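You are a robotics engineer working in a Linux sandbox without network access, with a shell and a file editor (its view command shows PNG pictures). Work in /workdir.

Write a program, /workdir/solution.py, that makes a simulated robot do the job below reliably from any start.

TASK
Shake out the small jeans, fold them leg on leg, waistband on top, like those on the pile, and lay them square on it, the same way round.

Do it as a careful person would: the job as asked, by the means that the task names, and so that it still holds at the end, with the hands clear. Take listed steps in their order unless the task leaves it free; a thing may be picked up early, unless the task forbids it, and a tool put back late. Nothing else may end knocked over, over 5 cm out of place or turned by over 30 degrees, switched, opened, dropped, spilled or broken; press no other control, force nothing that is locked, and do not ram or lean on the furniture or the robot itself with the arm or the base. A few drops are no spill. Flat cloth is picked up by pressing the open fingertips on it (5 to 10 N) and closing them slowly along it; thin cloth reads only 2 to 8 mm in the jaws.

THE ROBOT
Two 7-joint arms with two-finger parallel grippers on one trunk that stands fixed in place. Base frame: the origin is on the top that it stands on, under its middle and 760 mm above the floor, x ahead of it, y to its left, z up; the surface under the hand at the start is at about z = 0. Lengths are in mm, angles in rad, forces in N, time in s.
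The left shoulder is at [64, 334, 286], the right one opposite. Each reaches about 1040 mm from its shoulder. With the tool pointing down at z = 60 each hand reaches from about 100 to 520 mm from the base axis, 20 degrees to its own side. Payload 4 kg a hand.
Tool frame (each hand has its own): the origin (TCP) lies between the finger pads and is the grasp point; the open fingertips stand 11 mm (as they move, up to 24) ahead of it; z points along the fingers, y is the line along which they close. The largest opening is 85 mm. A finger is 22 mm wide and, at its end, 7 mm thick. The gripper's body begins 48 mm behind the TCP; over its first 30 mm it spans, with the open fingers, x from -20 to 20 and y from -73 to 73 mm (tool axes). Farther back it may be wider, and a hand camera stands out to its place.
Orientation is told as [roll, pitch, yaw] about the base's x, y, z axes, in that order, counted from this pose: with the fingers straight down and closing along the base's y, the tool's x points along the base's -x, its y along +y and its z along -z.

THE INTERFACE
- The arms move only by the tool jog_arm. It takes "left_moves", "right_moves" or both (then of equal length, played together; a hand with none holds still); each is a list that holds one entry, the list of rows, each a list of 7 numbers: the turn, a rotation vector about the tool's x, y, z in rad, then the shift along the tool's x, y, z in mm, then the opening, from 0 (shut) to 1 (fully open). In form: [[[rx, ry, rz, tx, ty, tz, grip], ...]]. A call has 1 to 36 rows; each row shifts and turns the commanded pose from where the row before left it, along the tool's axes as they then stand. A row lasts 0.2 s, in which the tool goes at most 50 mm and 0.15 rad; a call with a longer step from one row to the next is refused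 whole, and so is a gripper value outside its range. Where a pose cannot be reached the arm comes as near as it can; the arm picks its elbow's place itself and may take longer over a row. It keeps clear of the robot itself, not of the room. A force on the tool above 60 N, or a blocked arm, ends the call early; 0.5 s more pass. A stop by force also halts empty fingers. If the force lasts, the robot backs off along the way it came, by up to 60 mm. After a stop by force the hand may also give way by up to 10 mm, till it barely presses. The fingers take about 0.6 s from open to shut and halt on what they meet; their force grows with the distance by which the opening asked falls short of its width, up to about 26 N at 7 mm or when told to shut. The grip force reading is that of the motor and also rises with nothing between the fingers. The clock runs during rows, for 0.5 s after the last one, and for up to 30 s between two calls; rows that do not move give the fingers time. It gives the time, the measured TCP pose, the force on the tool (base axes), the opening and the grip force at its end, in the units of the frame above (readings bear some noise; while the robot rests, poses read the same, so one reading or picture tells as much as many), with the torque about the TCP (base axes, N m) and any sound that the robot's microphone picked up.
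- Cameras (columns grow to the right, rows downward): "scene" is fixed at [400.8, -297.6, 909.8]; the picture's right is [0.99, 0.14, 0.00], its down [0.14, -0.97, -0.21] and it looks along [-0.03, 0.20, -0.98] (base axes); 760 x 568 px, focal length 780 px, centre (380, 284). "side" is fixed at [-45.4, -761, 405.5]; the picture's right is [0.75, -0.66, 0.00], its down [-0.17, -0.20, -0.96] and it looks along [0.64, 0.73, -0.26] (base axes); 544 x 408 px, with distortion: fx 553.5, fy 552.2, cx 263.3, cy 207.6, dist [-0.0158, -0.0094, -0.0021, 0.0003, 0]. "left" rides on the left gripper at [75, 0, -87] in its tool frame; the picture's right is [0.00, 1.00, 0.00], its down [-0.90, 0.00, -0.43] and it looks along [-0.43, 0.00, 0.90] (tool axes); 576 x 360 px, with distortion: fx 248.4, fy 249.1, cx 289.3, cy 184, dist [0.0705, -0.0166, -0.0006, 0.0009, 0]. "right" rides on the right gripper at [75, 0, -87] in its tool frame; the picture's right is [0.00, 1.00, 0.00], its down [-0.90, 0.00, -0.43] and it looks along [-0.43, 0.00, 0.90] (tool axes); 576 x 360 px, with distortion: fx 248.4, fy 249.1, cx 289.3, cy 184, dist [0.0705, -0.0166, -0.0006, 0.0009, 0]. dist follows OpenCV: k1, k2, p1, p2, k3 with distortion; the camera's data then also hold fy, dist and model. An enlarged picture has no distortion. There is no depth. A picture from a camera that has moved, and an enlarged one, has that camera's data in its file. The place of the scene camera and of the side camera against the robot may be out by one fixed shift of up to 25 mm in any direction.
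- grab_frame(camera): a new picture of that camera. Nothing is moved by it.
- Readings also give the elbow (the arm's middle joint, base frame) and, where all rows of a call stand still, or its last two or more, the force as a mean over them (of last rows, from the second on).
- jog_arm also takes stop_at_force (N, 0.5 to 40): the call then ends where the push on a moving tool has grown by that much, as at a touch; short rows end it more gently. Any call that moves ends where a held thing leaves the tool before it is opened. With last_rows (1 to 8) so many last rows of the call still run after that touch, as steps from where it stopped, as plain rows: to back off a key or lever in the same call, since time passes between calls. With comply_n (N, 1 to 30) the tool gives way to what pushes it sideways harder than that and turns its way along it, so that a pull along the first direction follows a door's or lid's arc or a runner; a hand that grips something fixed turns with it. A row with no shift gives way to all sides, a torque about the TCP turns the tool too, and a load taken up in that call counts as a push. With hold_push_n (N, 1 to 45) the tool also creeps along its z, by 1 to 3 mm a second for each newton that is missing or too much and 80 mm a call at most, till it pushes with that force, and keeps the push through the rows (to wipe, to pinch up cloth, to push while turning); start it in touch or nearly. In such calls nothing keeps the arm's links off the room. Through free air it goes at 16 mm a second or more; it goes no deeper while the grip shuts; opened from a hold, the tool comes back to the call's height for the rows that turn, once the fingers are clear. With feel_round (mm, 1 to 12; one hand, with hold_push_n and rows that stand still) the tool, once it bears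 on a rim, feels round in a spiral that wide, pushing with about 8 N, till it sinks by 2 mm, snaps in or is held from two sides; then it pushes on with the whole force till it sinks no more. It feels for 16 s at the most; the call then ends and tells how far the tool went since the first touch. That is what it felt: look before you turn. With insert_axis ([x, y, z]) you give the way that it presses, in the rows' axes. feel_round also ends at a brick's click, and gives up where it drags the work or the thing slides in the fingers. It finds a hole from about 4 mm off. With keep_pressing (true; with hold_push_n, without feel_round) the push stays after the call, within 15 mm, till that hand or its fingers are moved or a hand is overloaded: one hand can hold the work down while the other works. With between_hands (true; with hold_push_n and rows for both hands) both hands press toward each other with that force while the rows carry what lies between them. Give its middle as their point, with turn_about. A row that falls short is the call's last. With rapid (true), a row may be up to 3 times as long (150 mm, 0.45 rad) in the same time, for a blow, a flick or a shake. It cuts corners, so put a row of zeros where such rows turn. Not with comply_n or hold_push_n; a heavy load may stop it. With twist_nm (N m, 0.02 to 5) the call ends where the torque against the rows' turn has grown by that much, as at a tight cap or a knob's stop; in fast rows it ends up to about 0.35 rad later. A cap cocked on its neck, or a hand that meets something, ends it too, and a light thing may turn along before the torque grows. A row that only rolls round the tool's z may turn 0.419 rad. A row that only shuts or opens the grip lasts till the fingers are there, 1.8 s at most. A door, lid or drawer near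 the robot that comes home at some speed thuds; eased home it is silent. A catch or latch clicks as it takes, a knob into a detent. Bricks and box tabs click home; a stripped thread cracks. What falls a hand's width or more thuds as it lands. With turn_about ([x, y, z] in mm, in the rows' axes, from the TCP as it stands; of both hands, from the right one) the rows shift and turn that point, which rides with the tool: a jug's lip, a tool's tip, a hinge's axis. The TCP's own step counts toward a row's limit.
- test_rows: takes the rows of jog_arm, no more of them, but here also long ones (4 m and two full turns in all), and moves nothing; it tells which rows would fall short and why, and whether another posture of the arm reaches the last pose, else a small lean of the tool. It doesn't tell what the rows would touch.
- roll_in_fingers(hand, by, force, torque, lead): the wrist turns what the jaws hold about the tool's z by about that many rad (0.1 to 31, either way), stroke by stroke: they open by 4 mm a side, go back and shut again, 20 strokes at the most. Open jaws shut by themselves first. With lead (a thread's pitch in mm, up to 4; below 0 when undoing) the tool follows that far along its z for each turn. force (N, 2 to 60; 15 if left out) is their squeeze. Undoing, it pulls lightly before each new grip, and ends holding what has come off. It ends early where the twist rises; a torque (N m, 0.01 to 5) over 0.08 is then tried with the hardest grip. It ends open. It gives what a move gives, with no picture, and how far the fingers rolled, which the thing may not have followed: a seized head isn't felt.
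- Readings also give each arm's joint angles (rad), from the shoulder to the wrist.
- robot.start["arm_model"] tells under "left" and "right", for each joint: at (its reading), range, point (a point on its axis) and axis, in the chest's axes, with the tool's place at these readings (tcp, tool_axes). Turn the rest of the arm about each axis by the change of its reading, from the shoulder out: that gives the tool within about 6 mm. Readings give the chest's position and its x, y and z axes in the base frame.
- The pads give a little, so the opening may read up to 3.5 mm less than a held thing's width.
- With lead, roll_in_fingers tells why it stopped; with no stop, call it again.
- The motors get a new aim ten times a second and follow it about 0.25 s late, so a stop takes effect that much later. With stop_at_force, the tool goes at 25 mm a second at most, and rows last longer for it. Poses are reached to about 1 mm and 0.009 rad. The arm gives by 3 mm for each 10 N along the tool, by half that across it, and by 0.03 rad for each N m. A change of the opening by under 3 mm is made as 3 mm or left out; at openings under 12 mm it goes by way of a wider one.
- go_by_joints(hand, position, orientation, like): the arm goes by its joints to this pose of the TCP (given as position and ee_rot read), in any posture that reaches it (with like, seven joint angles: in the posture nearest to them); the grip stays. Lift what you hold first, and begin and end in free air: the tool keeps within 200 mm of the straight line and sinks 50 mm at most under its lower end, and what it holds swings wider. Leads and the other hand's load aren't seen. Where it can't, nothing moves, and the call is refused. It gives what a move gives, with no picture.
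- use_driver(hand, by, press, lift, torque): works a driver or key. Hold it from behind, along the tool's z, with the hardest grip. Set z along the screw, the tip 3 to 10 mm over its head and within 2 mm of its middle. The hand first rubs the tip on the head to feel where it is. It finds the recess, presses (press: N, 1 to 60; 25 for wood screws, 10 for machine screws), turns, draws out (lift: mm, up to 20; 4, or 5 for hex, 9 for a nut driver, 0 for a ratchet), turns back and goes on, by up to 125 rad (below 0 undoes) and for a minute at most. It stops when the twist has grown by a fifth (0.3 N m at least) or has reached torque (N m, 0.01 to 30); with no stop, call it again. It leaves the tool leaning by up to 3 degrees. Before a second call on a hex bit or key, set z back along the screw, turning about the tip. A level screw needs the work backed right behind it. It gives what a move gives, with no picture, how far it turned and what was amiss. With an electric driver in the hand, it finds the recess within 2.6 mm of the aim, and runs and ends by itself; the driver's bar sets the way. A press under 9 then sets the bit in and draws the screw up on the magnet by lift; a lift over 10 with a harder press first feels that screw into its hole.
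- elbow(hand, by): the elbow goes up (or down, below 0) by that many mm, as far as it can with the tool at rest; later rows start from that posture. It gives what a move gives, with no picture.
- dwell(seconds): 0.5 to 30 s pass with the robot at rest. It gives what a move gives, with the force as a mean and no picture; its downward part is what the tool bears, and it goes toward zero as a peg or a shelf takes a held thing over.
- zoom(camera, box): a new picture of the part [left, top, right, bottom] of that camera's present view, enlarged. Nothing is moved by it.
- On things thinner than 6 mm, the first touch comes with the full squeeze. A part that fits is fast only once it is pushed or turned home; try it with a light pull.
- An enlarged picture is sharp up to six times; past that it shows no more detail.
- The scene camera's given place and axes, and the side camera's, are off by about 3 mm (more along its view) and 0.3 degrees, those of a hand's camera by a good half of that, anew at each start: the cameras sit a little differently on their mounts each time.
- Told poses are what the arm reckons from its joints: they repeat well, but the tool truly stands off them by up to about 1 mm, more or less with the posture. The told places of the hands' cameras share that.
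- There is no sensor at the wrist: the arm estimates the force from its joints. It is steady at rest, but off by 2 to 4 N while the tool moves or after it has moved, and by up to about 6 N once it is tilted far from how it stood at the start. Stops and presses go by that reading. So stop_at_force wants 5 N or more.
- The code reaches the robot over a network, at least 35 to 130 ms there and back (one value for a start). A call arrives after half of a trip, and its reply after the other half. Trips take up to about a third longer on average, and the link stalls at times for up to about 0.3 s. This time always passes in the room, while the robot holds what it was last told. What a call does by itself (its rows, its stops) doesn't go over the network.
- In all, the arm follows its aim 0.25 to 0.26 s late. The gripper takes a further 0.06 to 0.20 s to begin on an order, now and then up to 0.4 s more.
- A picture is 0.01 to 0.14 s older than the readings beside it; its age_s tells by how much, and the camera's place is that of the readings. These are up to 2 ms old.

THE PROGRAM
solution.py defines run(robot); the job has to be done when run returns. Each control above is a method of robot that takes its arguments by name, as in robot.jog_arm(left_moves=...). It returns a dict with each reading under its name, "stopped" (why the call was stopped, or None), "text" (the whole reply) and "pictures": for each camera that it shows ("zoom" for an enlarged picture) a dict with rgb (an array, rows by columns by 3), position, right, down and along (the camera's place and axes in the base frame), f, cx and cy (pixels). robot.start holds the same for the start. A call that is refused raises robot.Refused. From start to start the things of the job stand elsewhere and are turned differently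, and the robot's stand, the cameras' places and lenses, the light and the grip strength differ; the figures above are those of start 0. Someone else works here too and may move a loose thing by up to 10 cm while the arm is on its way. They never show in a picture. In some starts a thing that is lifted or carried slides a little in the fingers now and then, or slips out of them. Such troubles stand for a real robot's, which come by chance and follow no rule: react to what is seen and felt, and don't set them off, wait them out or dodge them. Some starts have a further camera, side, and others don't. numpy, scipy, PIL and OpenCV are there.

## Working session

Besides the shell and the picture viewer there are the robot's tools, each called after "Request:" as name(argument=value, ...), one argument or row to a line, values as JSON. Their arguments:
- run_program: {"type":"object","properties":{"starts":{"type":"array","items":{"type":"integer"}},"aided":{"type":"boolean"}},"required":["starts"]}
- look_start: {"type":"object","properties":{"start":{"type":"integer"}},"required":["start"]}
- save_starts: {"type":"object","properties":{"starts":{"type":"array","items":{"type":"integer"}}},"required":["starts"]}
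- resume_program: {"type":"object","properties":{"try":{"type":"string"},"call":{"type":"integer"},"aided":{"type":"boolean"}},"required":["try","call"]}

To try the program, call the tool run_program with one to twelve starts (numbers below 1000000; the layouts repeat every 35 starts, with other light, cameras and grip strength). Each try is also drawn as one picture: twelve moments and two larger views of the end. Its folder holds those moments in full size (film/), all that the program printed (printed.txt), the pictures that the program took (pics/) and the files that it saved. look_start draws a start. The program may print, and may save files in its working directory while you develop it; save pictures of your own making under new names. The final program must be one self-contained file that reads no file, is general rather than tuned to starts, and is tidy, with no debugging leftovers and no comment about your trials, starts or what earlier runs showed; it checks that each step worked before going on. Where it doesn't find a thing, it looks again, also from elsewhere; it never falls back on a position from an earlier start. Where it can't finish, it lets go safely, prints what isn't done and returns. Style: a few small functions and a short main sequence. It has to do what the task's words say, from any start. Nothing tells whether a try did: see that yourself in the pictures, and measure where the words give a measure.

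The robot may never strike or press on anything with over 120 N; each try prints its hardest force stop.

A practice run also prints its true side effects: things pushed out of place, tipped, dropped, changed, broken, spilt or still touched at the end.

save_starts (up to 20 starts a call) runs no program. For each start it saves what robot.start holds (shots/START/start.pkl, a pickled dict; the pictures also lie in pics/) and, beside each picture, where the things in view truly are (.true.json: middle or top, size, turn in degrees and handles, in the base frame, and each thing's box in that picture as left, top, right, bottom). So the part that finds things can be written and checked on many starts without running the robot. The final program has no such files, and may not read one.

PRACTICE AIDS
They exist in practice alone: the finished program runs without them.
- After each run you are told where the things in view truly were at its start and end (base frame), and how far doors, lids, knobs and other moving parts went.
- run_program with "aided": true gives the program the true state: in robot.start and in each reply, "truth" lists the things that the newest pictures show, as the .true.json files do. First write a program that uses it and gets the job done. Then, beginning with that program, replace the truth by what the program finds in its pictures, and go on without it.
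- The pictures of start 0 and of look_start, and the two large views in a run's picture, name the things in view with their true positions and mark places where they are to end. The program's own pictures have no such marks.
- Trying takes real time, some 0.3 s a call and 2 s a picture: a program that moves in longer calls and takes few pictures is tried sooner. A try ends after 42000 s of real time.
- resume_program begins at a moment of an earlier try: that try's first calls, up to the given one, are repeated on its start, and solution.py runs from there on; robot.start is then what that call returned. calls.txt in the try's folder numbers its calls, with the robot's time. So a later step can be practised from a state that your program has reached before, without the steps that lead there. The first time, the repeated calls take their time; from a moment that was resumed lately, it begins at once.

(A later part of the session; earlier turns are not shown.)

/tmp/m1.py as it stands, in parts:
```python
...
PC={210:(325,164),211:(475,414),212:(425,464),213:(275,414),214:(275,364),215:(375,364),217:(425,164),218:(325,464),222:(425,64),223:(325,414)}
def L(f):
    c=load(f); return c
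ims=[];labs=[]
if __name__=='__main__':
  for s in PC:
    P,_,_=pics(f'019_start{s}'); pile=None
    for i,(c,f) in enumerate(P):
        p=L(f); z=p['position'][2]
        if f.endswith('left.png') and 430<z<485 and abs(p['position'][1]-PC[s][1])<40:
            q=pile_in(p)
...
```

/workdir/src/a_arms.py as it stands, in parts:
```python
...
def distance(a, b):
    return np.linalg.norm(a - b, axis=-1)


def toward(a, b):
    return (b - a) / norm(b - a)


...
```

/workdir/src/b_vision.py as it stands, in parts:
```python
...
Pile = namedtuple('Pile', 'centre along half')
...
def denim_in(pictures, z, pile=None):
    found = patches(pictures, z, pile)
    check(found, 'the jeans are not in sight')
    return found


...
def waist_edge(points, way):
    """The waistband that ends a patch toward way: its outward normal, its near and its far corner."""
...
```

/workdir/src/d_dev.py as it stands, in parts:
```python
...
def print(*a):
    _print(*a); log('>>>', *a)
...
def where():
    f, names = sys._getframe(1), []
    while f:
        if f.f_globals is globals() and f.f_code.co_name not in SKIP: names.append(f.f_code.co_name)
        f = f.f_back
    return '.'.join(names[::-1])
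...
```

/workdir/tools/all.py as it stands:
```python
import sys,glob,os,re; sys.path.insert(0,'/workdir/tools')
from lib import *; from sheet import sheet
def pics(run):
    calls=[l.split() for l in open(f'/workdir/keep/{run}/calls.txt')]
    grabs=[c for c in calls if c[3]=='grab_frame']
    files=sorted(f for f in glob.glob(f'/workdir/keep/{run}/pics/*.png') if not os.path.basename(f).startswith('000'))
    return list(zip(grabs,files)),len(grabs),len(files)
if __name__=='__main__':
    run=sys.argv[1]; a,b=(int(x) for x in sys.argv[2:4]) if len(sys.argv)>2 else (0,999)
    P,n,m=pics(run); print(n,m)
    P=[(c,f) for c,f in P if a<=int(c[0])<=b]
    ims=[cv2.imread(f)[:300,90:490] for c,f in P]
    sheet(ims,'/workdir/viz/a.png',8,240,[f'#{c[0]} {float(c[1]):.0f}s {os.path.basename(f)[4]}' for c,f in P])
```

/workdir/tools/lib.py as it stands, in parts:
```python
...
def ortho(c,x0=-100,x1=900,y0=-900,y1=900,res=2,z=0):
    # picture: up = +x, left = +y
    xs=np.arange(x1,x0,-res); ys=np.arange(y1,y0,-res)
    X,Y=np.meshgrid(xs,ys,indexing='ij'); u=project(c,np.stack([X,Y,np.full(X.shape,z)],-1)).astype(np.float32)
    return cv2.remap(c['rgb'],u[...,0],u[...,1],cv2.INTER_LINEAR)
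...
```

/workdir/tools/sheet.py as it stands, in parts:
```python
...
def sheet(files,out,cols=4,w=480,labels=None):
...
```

View /workdir/viz/a.png

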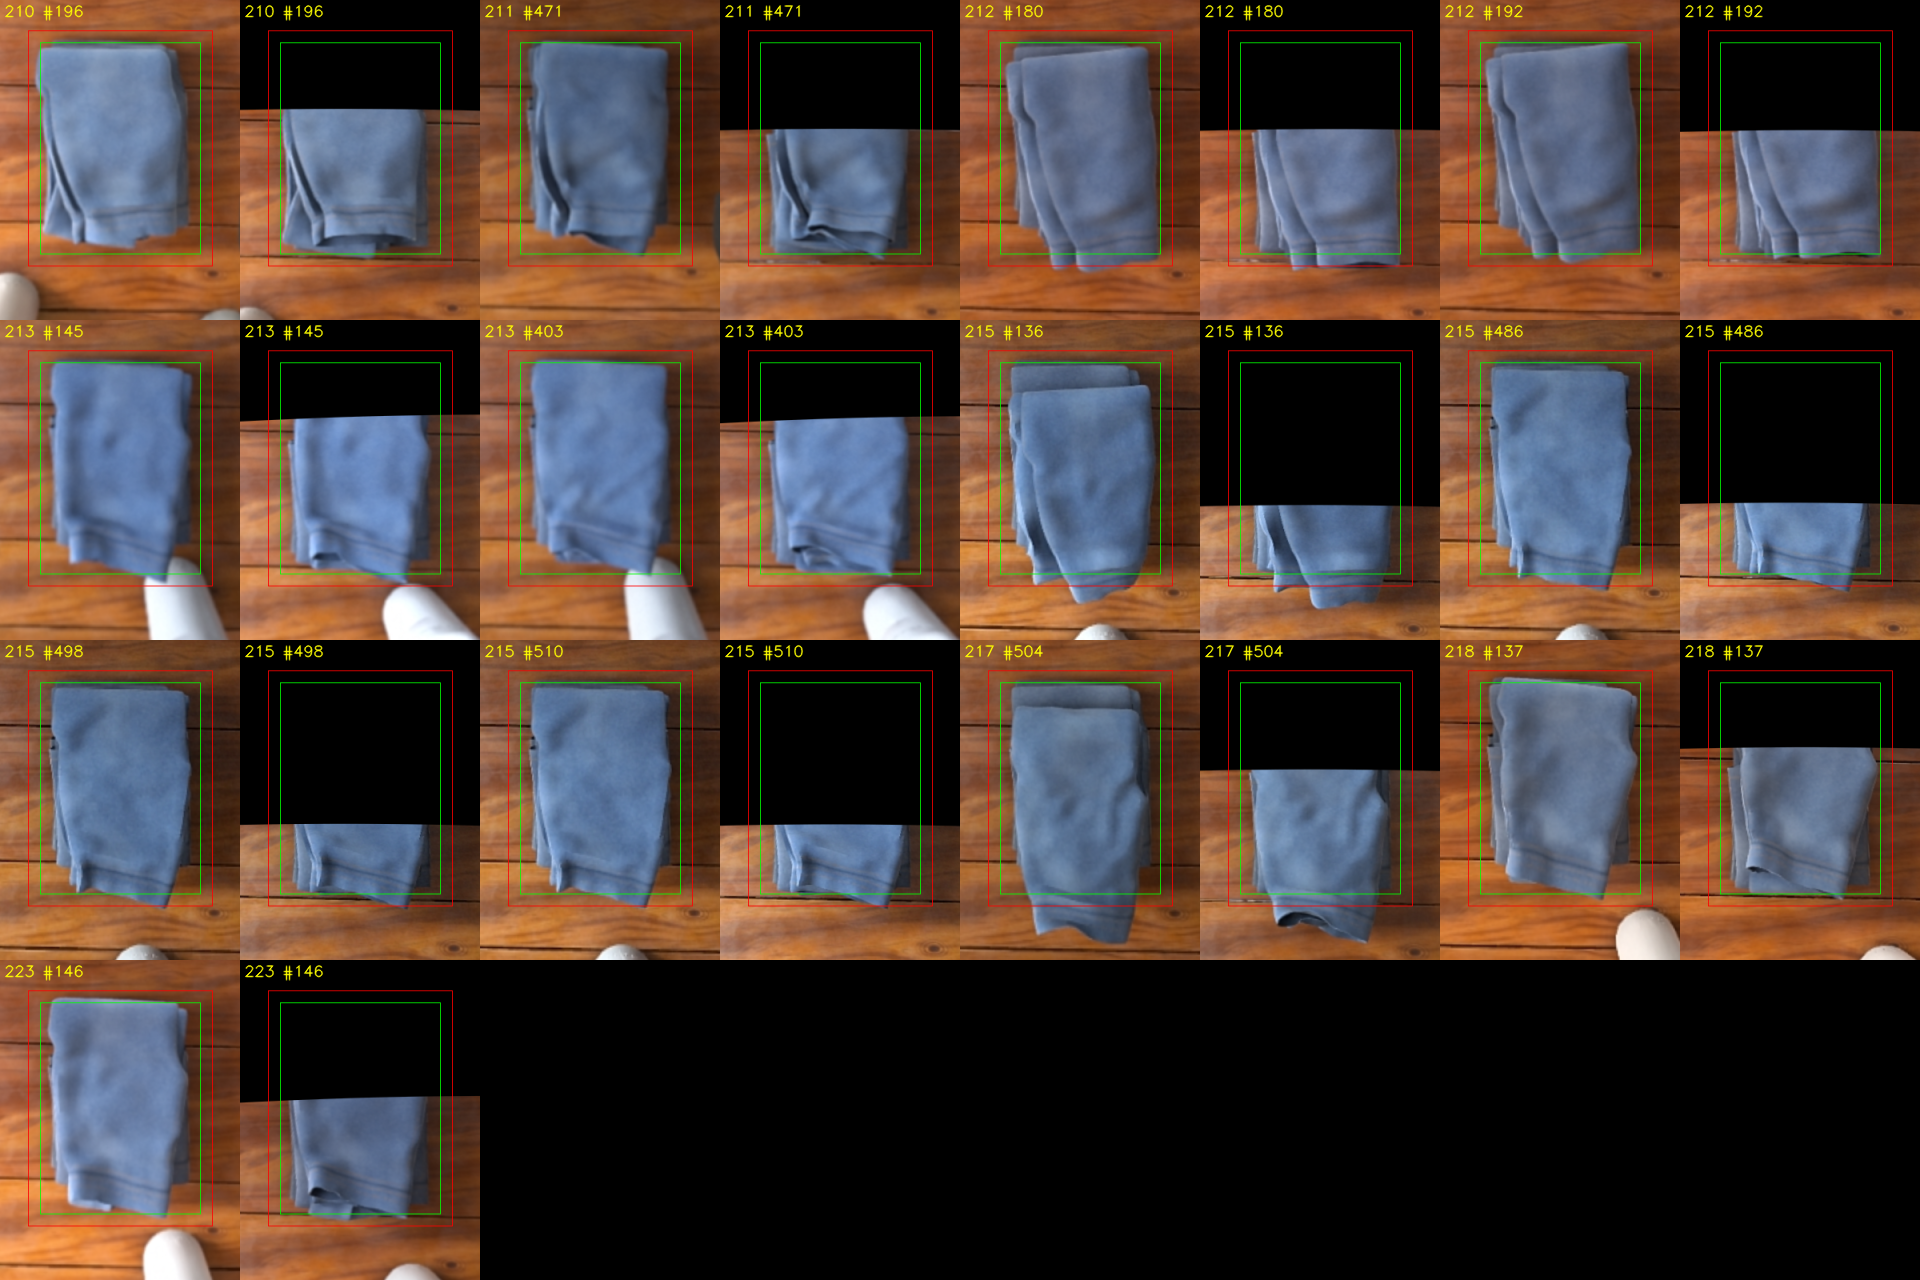

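```bash
cd /workdir && cat > /tmp/m2.py <<'E'
import sys; sys.path.insert(0,'/tmp')
from m1 import *
def top(s,n,z=6,res=2):
    P,_,_=pics(f'019_start{s}'); i=[int(c[0]) for c,f in P].index(n); a,b=L(P[i][1]),L(P[i+1][1]); py=PC[s][1]
    oa,ob=(ortho(p,100,700,py-930,py+30,res,z) for p in(a,b))
    ys=np.arange(py+30,py-930,-res); mid=(a['position'][1]+b['position'][1])/2
    o=np.where((ys>mid)[None,:,None],oa,ob)[...,::-1].copy()
    cv2.line(o,(int((py+30+468)/res),0),(int((py+30+468)/res),12),(0,0,255),2)
    return o
def grabs(s):
    P,_,_=pics(f'019_start{s}'); return [int(c[0]) for (c,f),(d,g) in zip(P,P[1:]) if f.endswith('left.png') and g.endswith('right.png') and int(d[0])==int(c[0])+1]
if __name__=='__main__':
    S=[]
    for a in sys.argv[1:]:
        s,ns=a.split(':'); S+=[(int(s),int(n)) for n in ns.split(',')]
    sheet([top(s,n) for s,n in S],'/workdir/viz/a.png',4,480,[f'{s} #{n}' for s,n in S])
E
python3 -c "
import sys; sys.path.insert(0,'/tmp')
from m2 import *
for s in (210,212,218,223): print(s,grabs(s))
"; sed -n 40,66p keep/019_start217/calls.txt | tr '\n' ';'; echo;  sed -n 40,80p keep/019_start222/calls.txt | tr '\n' ';'; ls keep/019_start2{10,17,22}/film
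```

```text
210 [8, 12, 43, 62, 83, 91, 93, 114, 136, 144, 146, 161]
212 [8, 12, 45, 65, 85, 87, 108, 128, 130, 145]
218 [8, 12, 45, 65, 85, 87, 102]
223 [8, 12, 45, 64, 74, 94, 96, 111]
40 97.2 s jog_arm;41 101.7 s go_by_joints;42 105.0 s go_by_joints;43 105.1 s grab_frame;44 105.2 s grab_frame;45 108.9 s jog_arm;46 110.1 s jog_arm;47 111.5 s jog_arm;48 119.9 s jog_arm;49 121.6 s jog_arm;50 125.5 s jog_arm;51 137.2 s jog_arm;52 141.3 s jog_arm;53 143.1 s jog_arm;54 145.0 s jog_arm;55 146.8 s jog_arm;56 150.3 s jog_arm;57 153.1 s jog_arm;58 154.4 s jog_arm;59 156.5 s jog_arm;60 160.6 s go_by_joints;61 163.9 s go_by_joints;62 164.0 s grab_frame;63 164.2 s grab_frame;64 165.2 s jog_arm;65 169.0 s go_by_joints;66 172.3 s go_by_joints;
40 96.0 s jog_arm;41 100.5 s go_by_joints;42 104.4 s go_by_joints;43 104.5 s grab_frame;44 104.5 s grab_frame;45 108.0 s jog_arm;46 110.0 s jog_arm;47 111.3 s jog_arm;48 118.9 s jog_arm;49 120.2 s jog_arm;50 123.4 s jog_arm;51 131.5 s jog_arm;52 134.8 s jog_arm;53 136.7 s jog_arm;54 137.8 s jog_arm;55 139.6 s jog_arm;56 142.7 s jog_arm;57 145.8 s jog_arm;58 147.0 s jog_arm;59 148.3 s jog_arm;60 152.0 s go_by_joints;61 155.7 s go_by_joints;62 155.8 s grab_frame;63 155.9 s grab_frame;64 160.7 s jog_arm;65 161.9 s jog_arm;66 163.3 s jog_arm;67 170.5 s jog_arm;68 171.8 s jog_arm;69 175.6 s jog_arm;70 183.3 s jog_arm;71 184.8 s jog_arm;72 185.9 s jog_arm;73 191.1 s go_by_joints;74 195.3 s go_by_joints;75 199.4 s go_by_joints;76 202.7 s go_by_joints;77 202.8 s grab_frame;78 202.9 s grab_frame;79 204.1 s go_by_joints;80 204.2 s grab_frame;keep/019_start210/film:
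00_0s.png
01_27s.png
02_47s.png
03_75s.png
04_103s.png
05_133s.png
06_169s.png
07_207s.png
08_260s.png
09_332s.png
10_391s.png
11_469s.png

keep/019_start217/film:
00_0s.png
01_38s.png
02_85s.png
03_137s.png
04_197s.png
05_284s.png
06_410s.png
07_577s.png
08_800s.png
09_937s.png
10_1097s.png
11_1231s.png

keep/019_start222/film:
00_0s.png
01_37s.png
02_70s.png
03_110s.png
04_171s.png
05_248s.png
06_324s.png
07_450s.png
08_625s.png
09_822s.png
10_914s.png
11_1043s.png
```

```bash
cd /workdir && python3 /tmp/m2.py 210:43,62,83,91,114,136,144,161 212:45,65,85,128 218:45,65,85,102 223:45,64,94,111 217:43,62 222:43,62
```

```text
(no output)
```

View /workdir/viz/a.png

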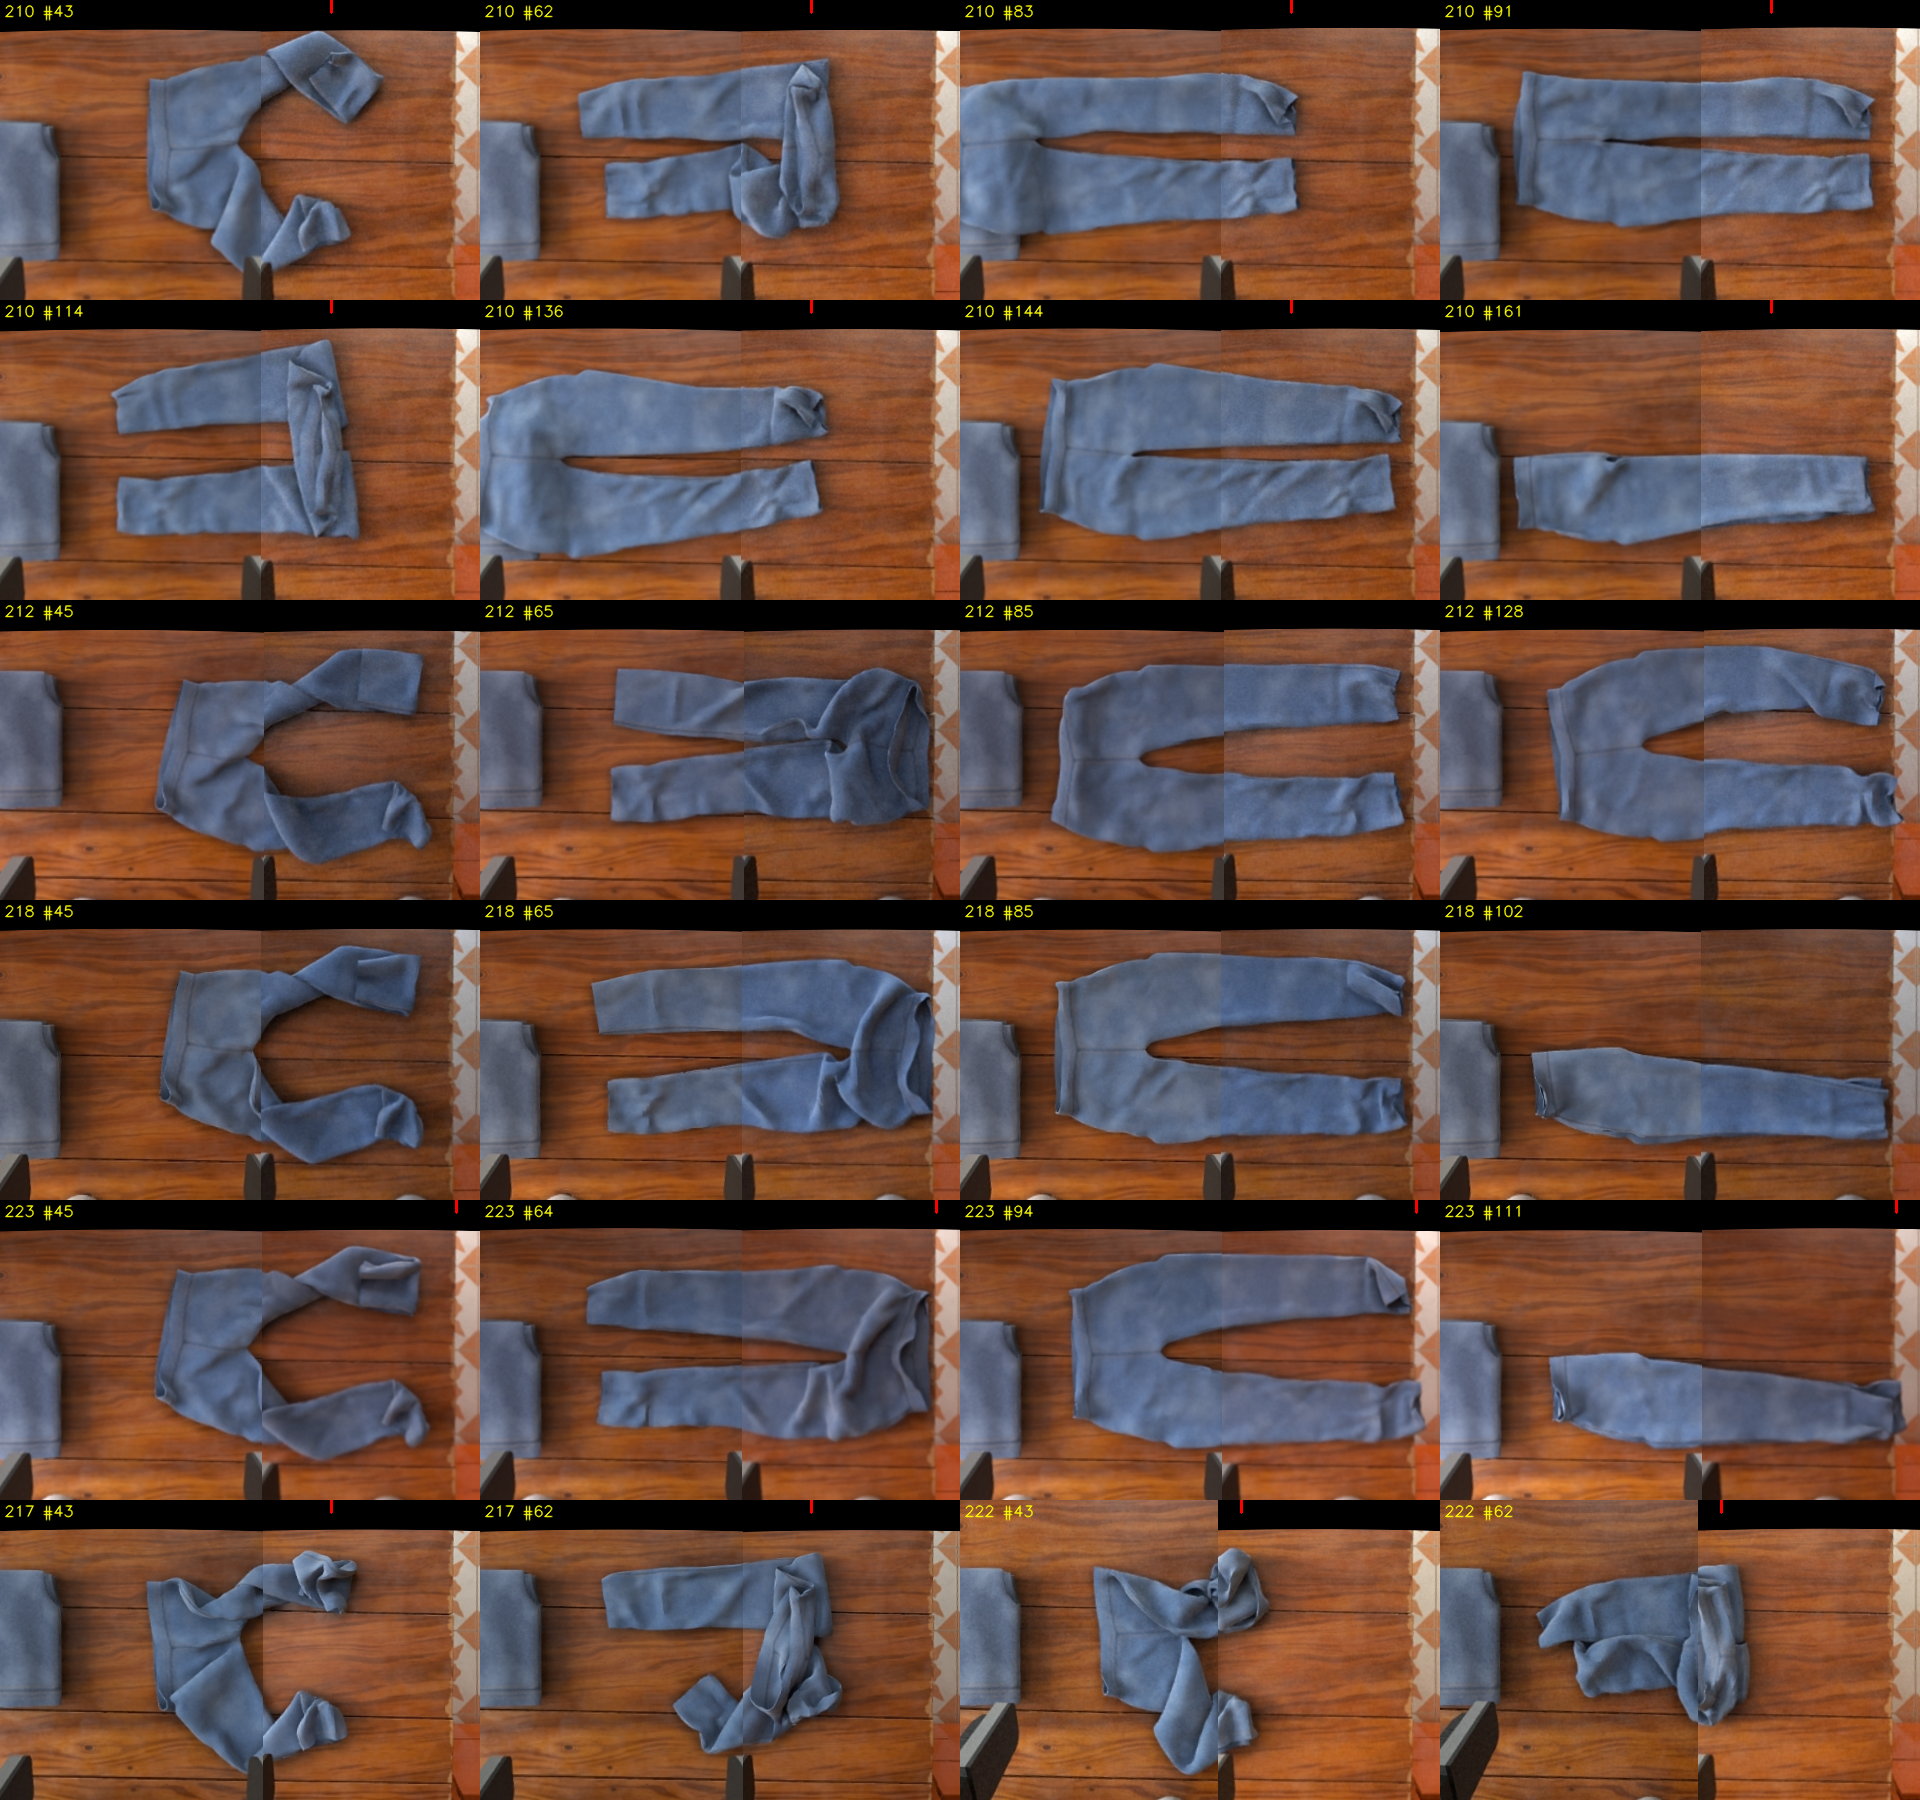

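```bash
cd /workdir && cat > /tmp/m3.py <<'E'
import sys; sys.path.insert(0,'/tmp')
from m2 import *
ims=[];labs=[]
for s,n in [(211,104),(211,143),(211,196),(211,238),(211,297),(211,336),(211,378),(211,419),(217,122),(217,181),(217,234),(217,402),(217,452),(222,43),(210,91),(214,240),(211,45),(215,261)]:
    P,_,_=pics(f'019_start{s}'); i=[int(c[0]) for c,f in P].index(n); a=L(P[i][1])
    pts=denim_in([a,L(P[i+1][1])],6,Pile(np.array(PC[s],float),X,np.array([131,99.])))[0]
    nn,near,far=waist_edge(pts,Y); m=(near+far)/2
    o=ortho(a,m[0]-200,m[0]+200,m[1]-340,m[1]+60,1,6)[...,::-1].copy(); o=np.clip(o*1.25,0,255).astype(np.uint8)
    for p in (near,far): cv2.circle(o,(int(m[1]+60-p[1]),int(m[0]+200-p[0])),3,(0,0,255),-1)
    p=far-38*toward(near,far)-23*nn
    for d in(-25,25): q=p+d*nn; cv2.circle(o,(int(m[1]+60-q[1]),int(m[0]+200-q[0])),3,(0,255,0),-1)
    ims.append(o); labs.append(f'{s} #{n} w{distance(near,far):.0f}')
sheet(ims,'/workdir/viz/a.png',6,320,labs)
E
python3 /tmp/m3.py
```

```text
(no output)
```

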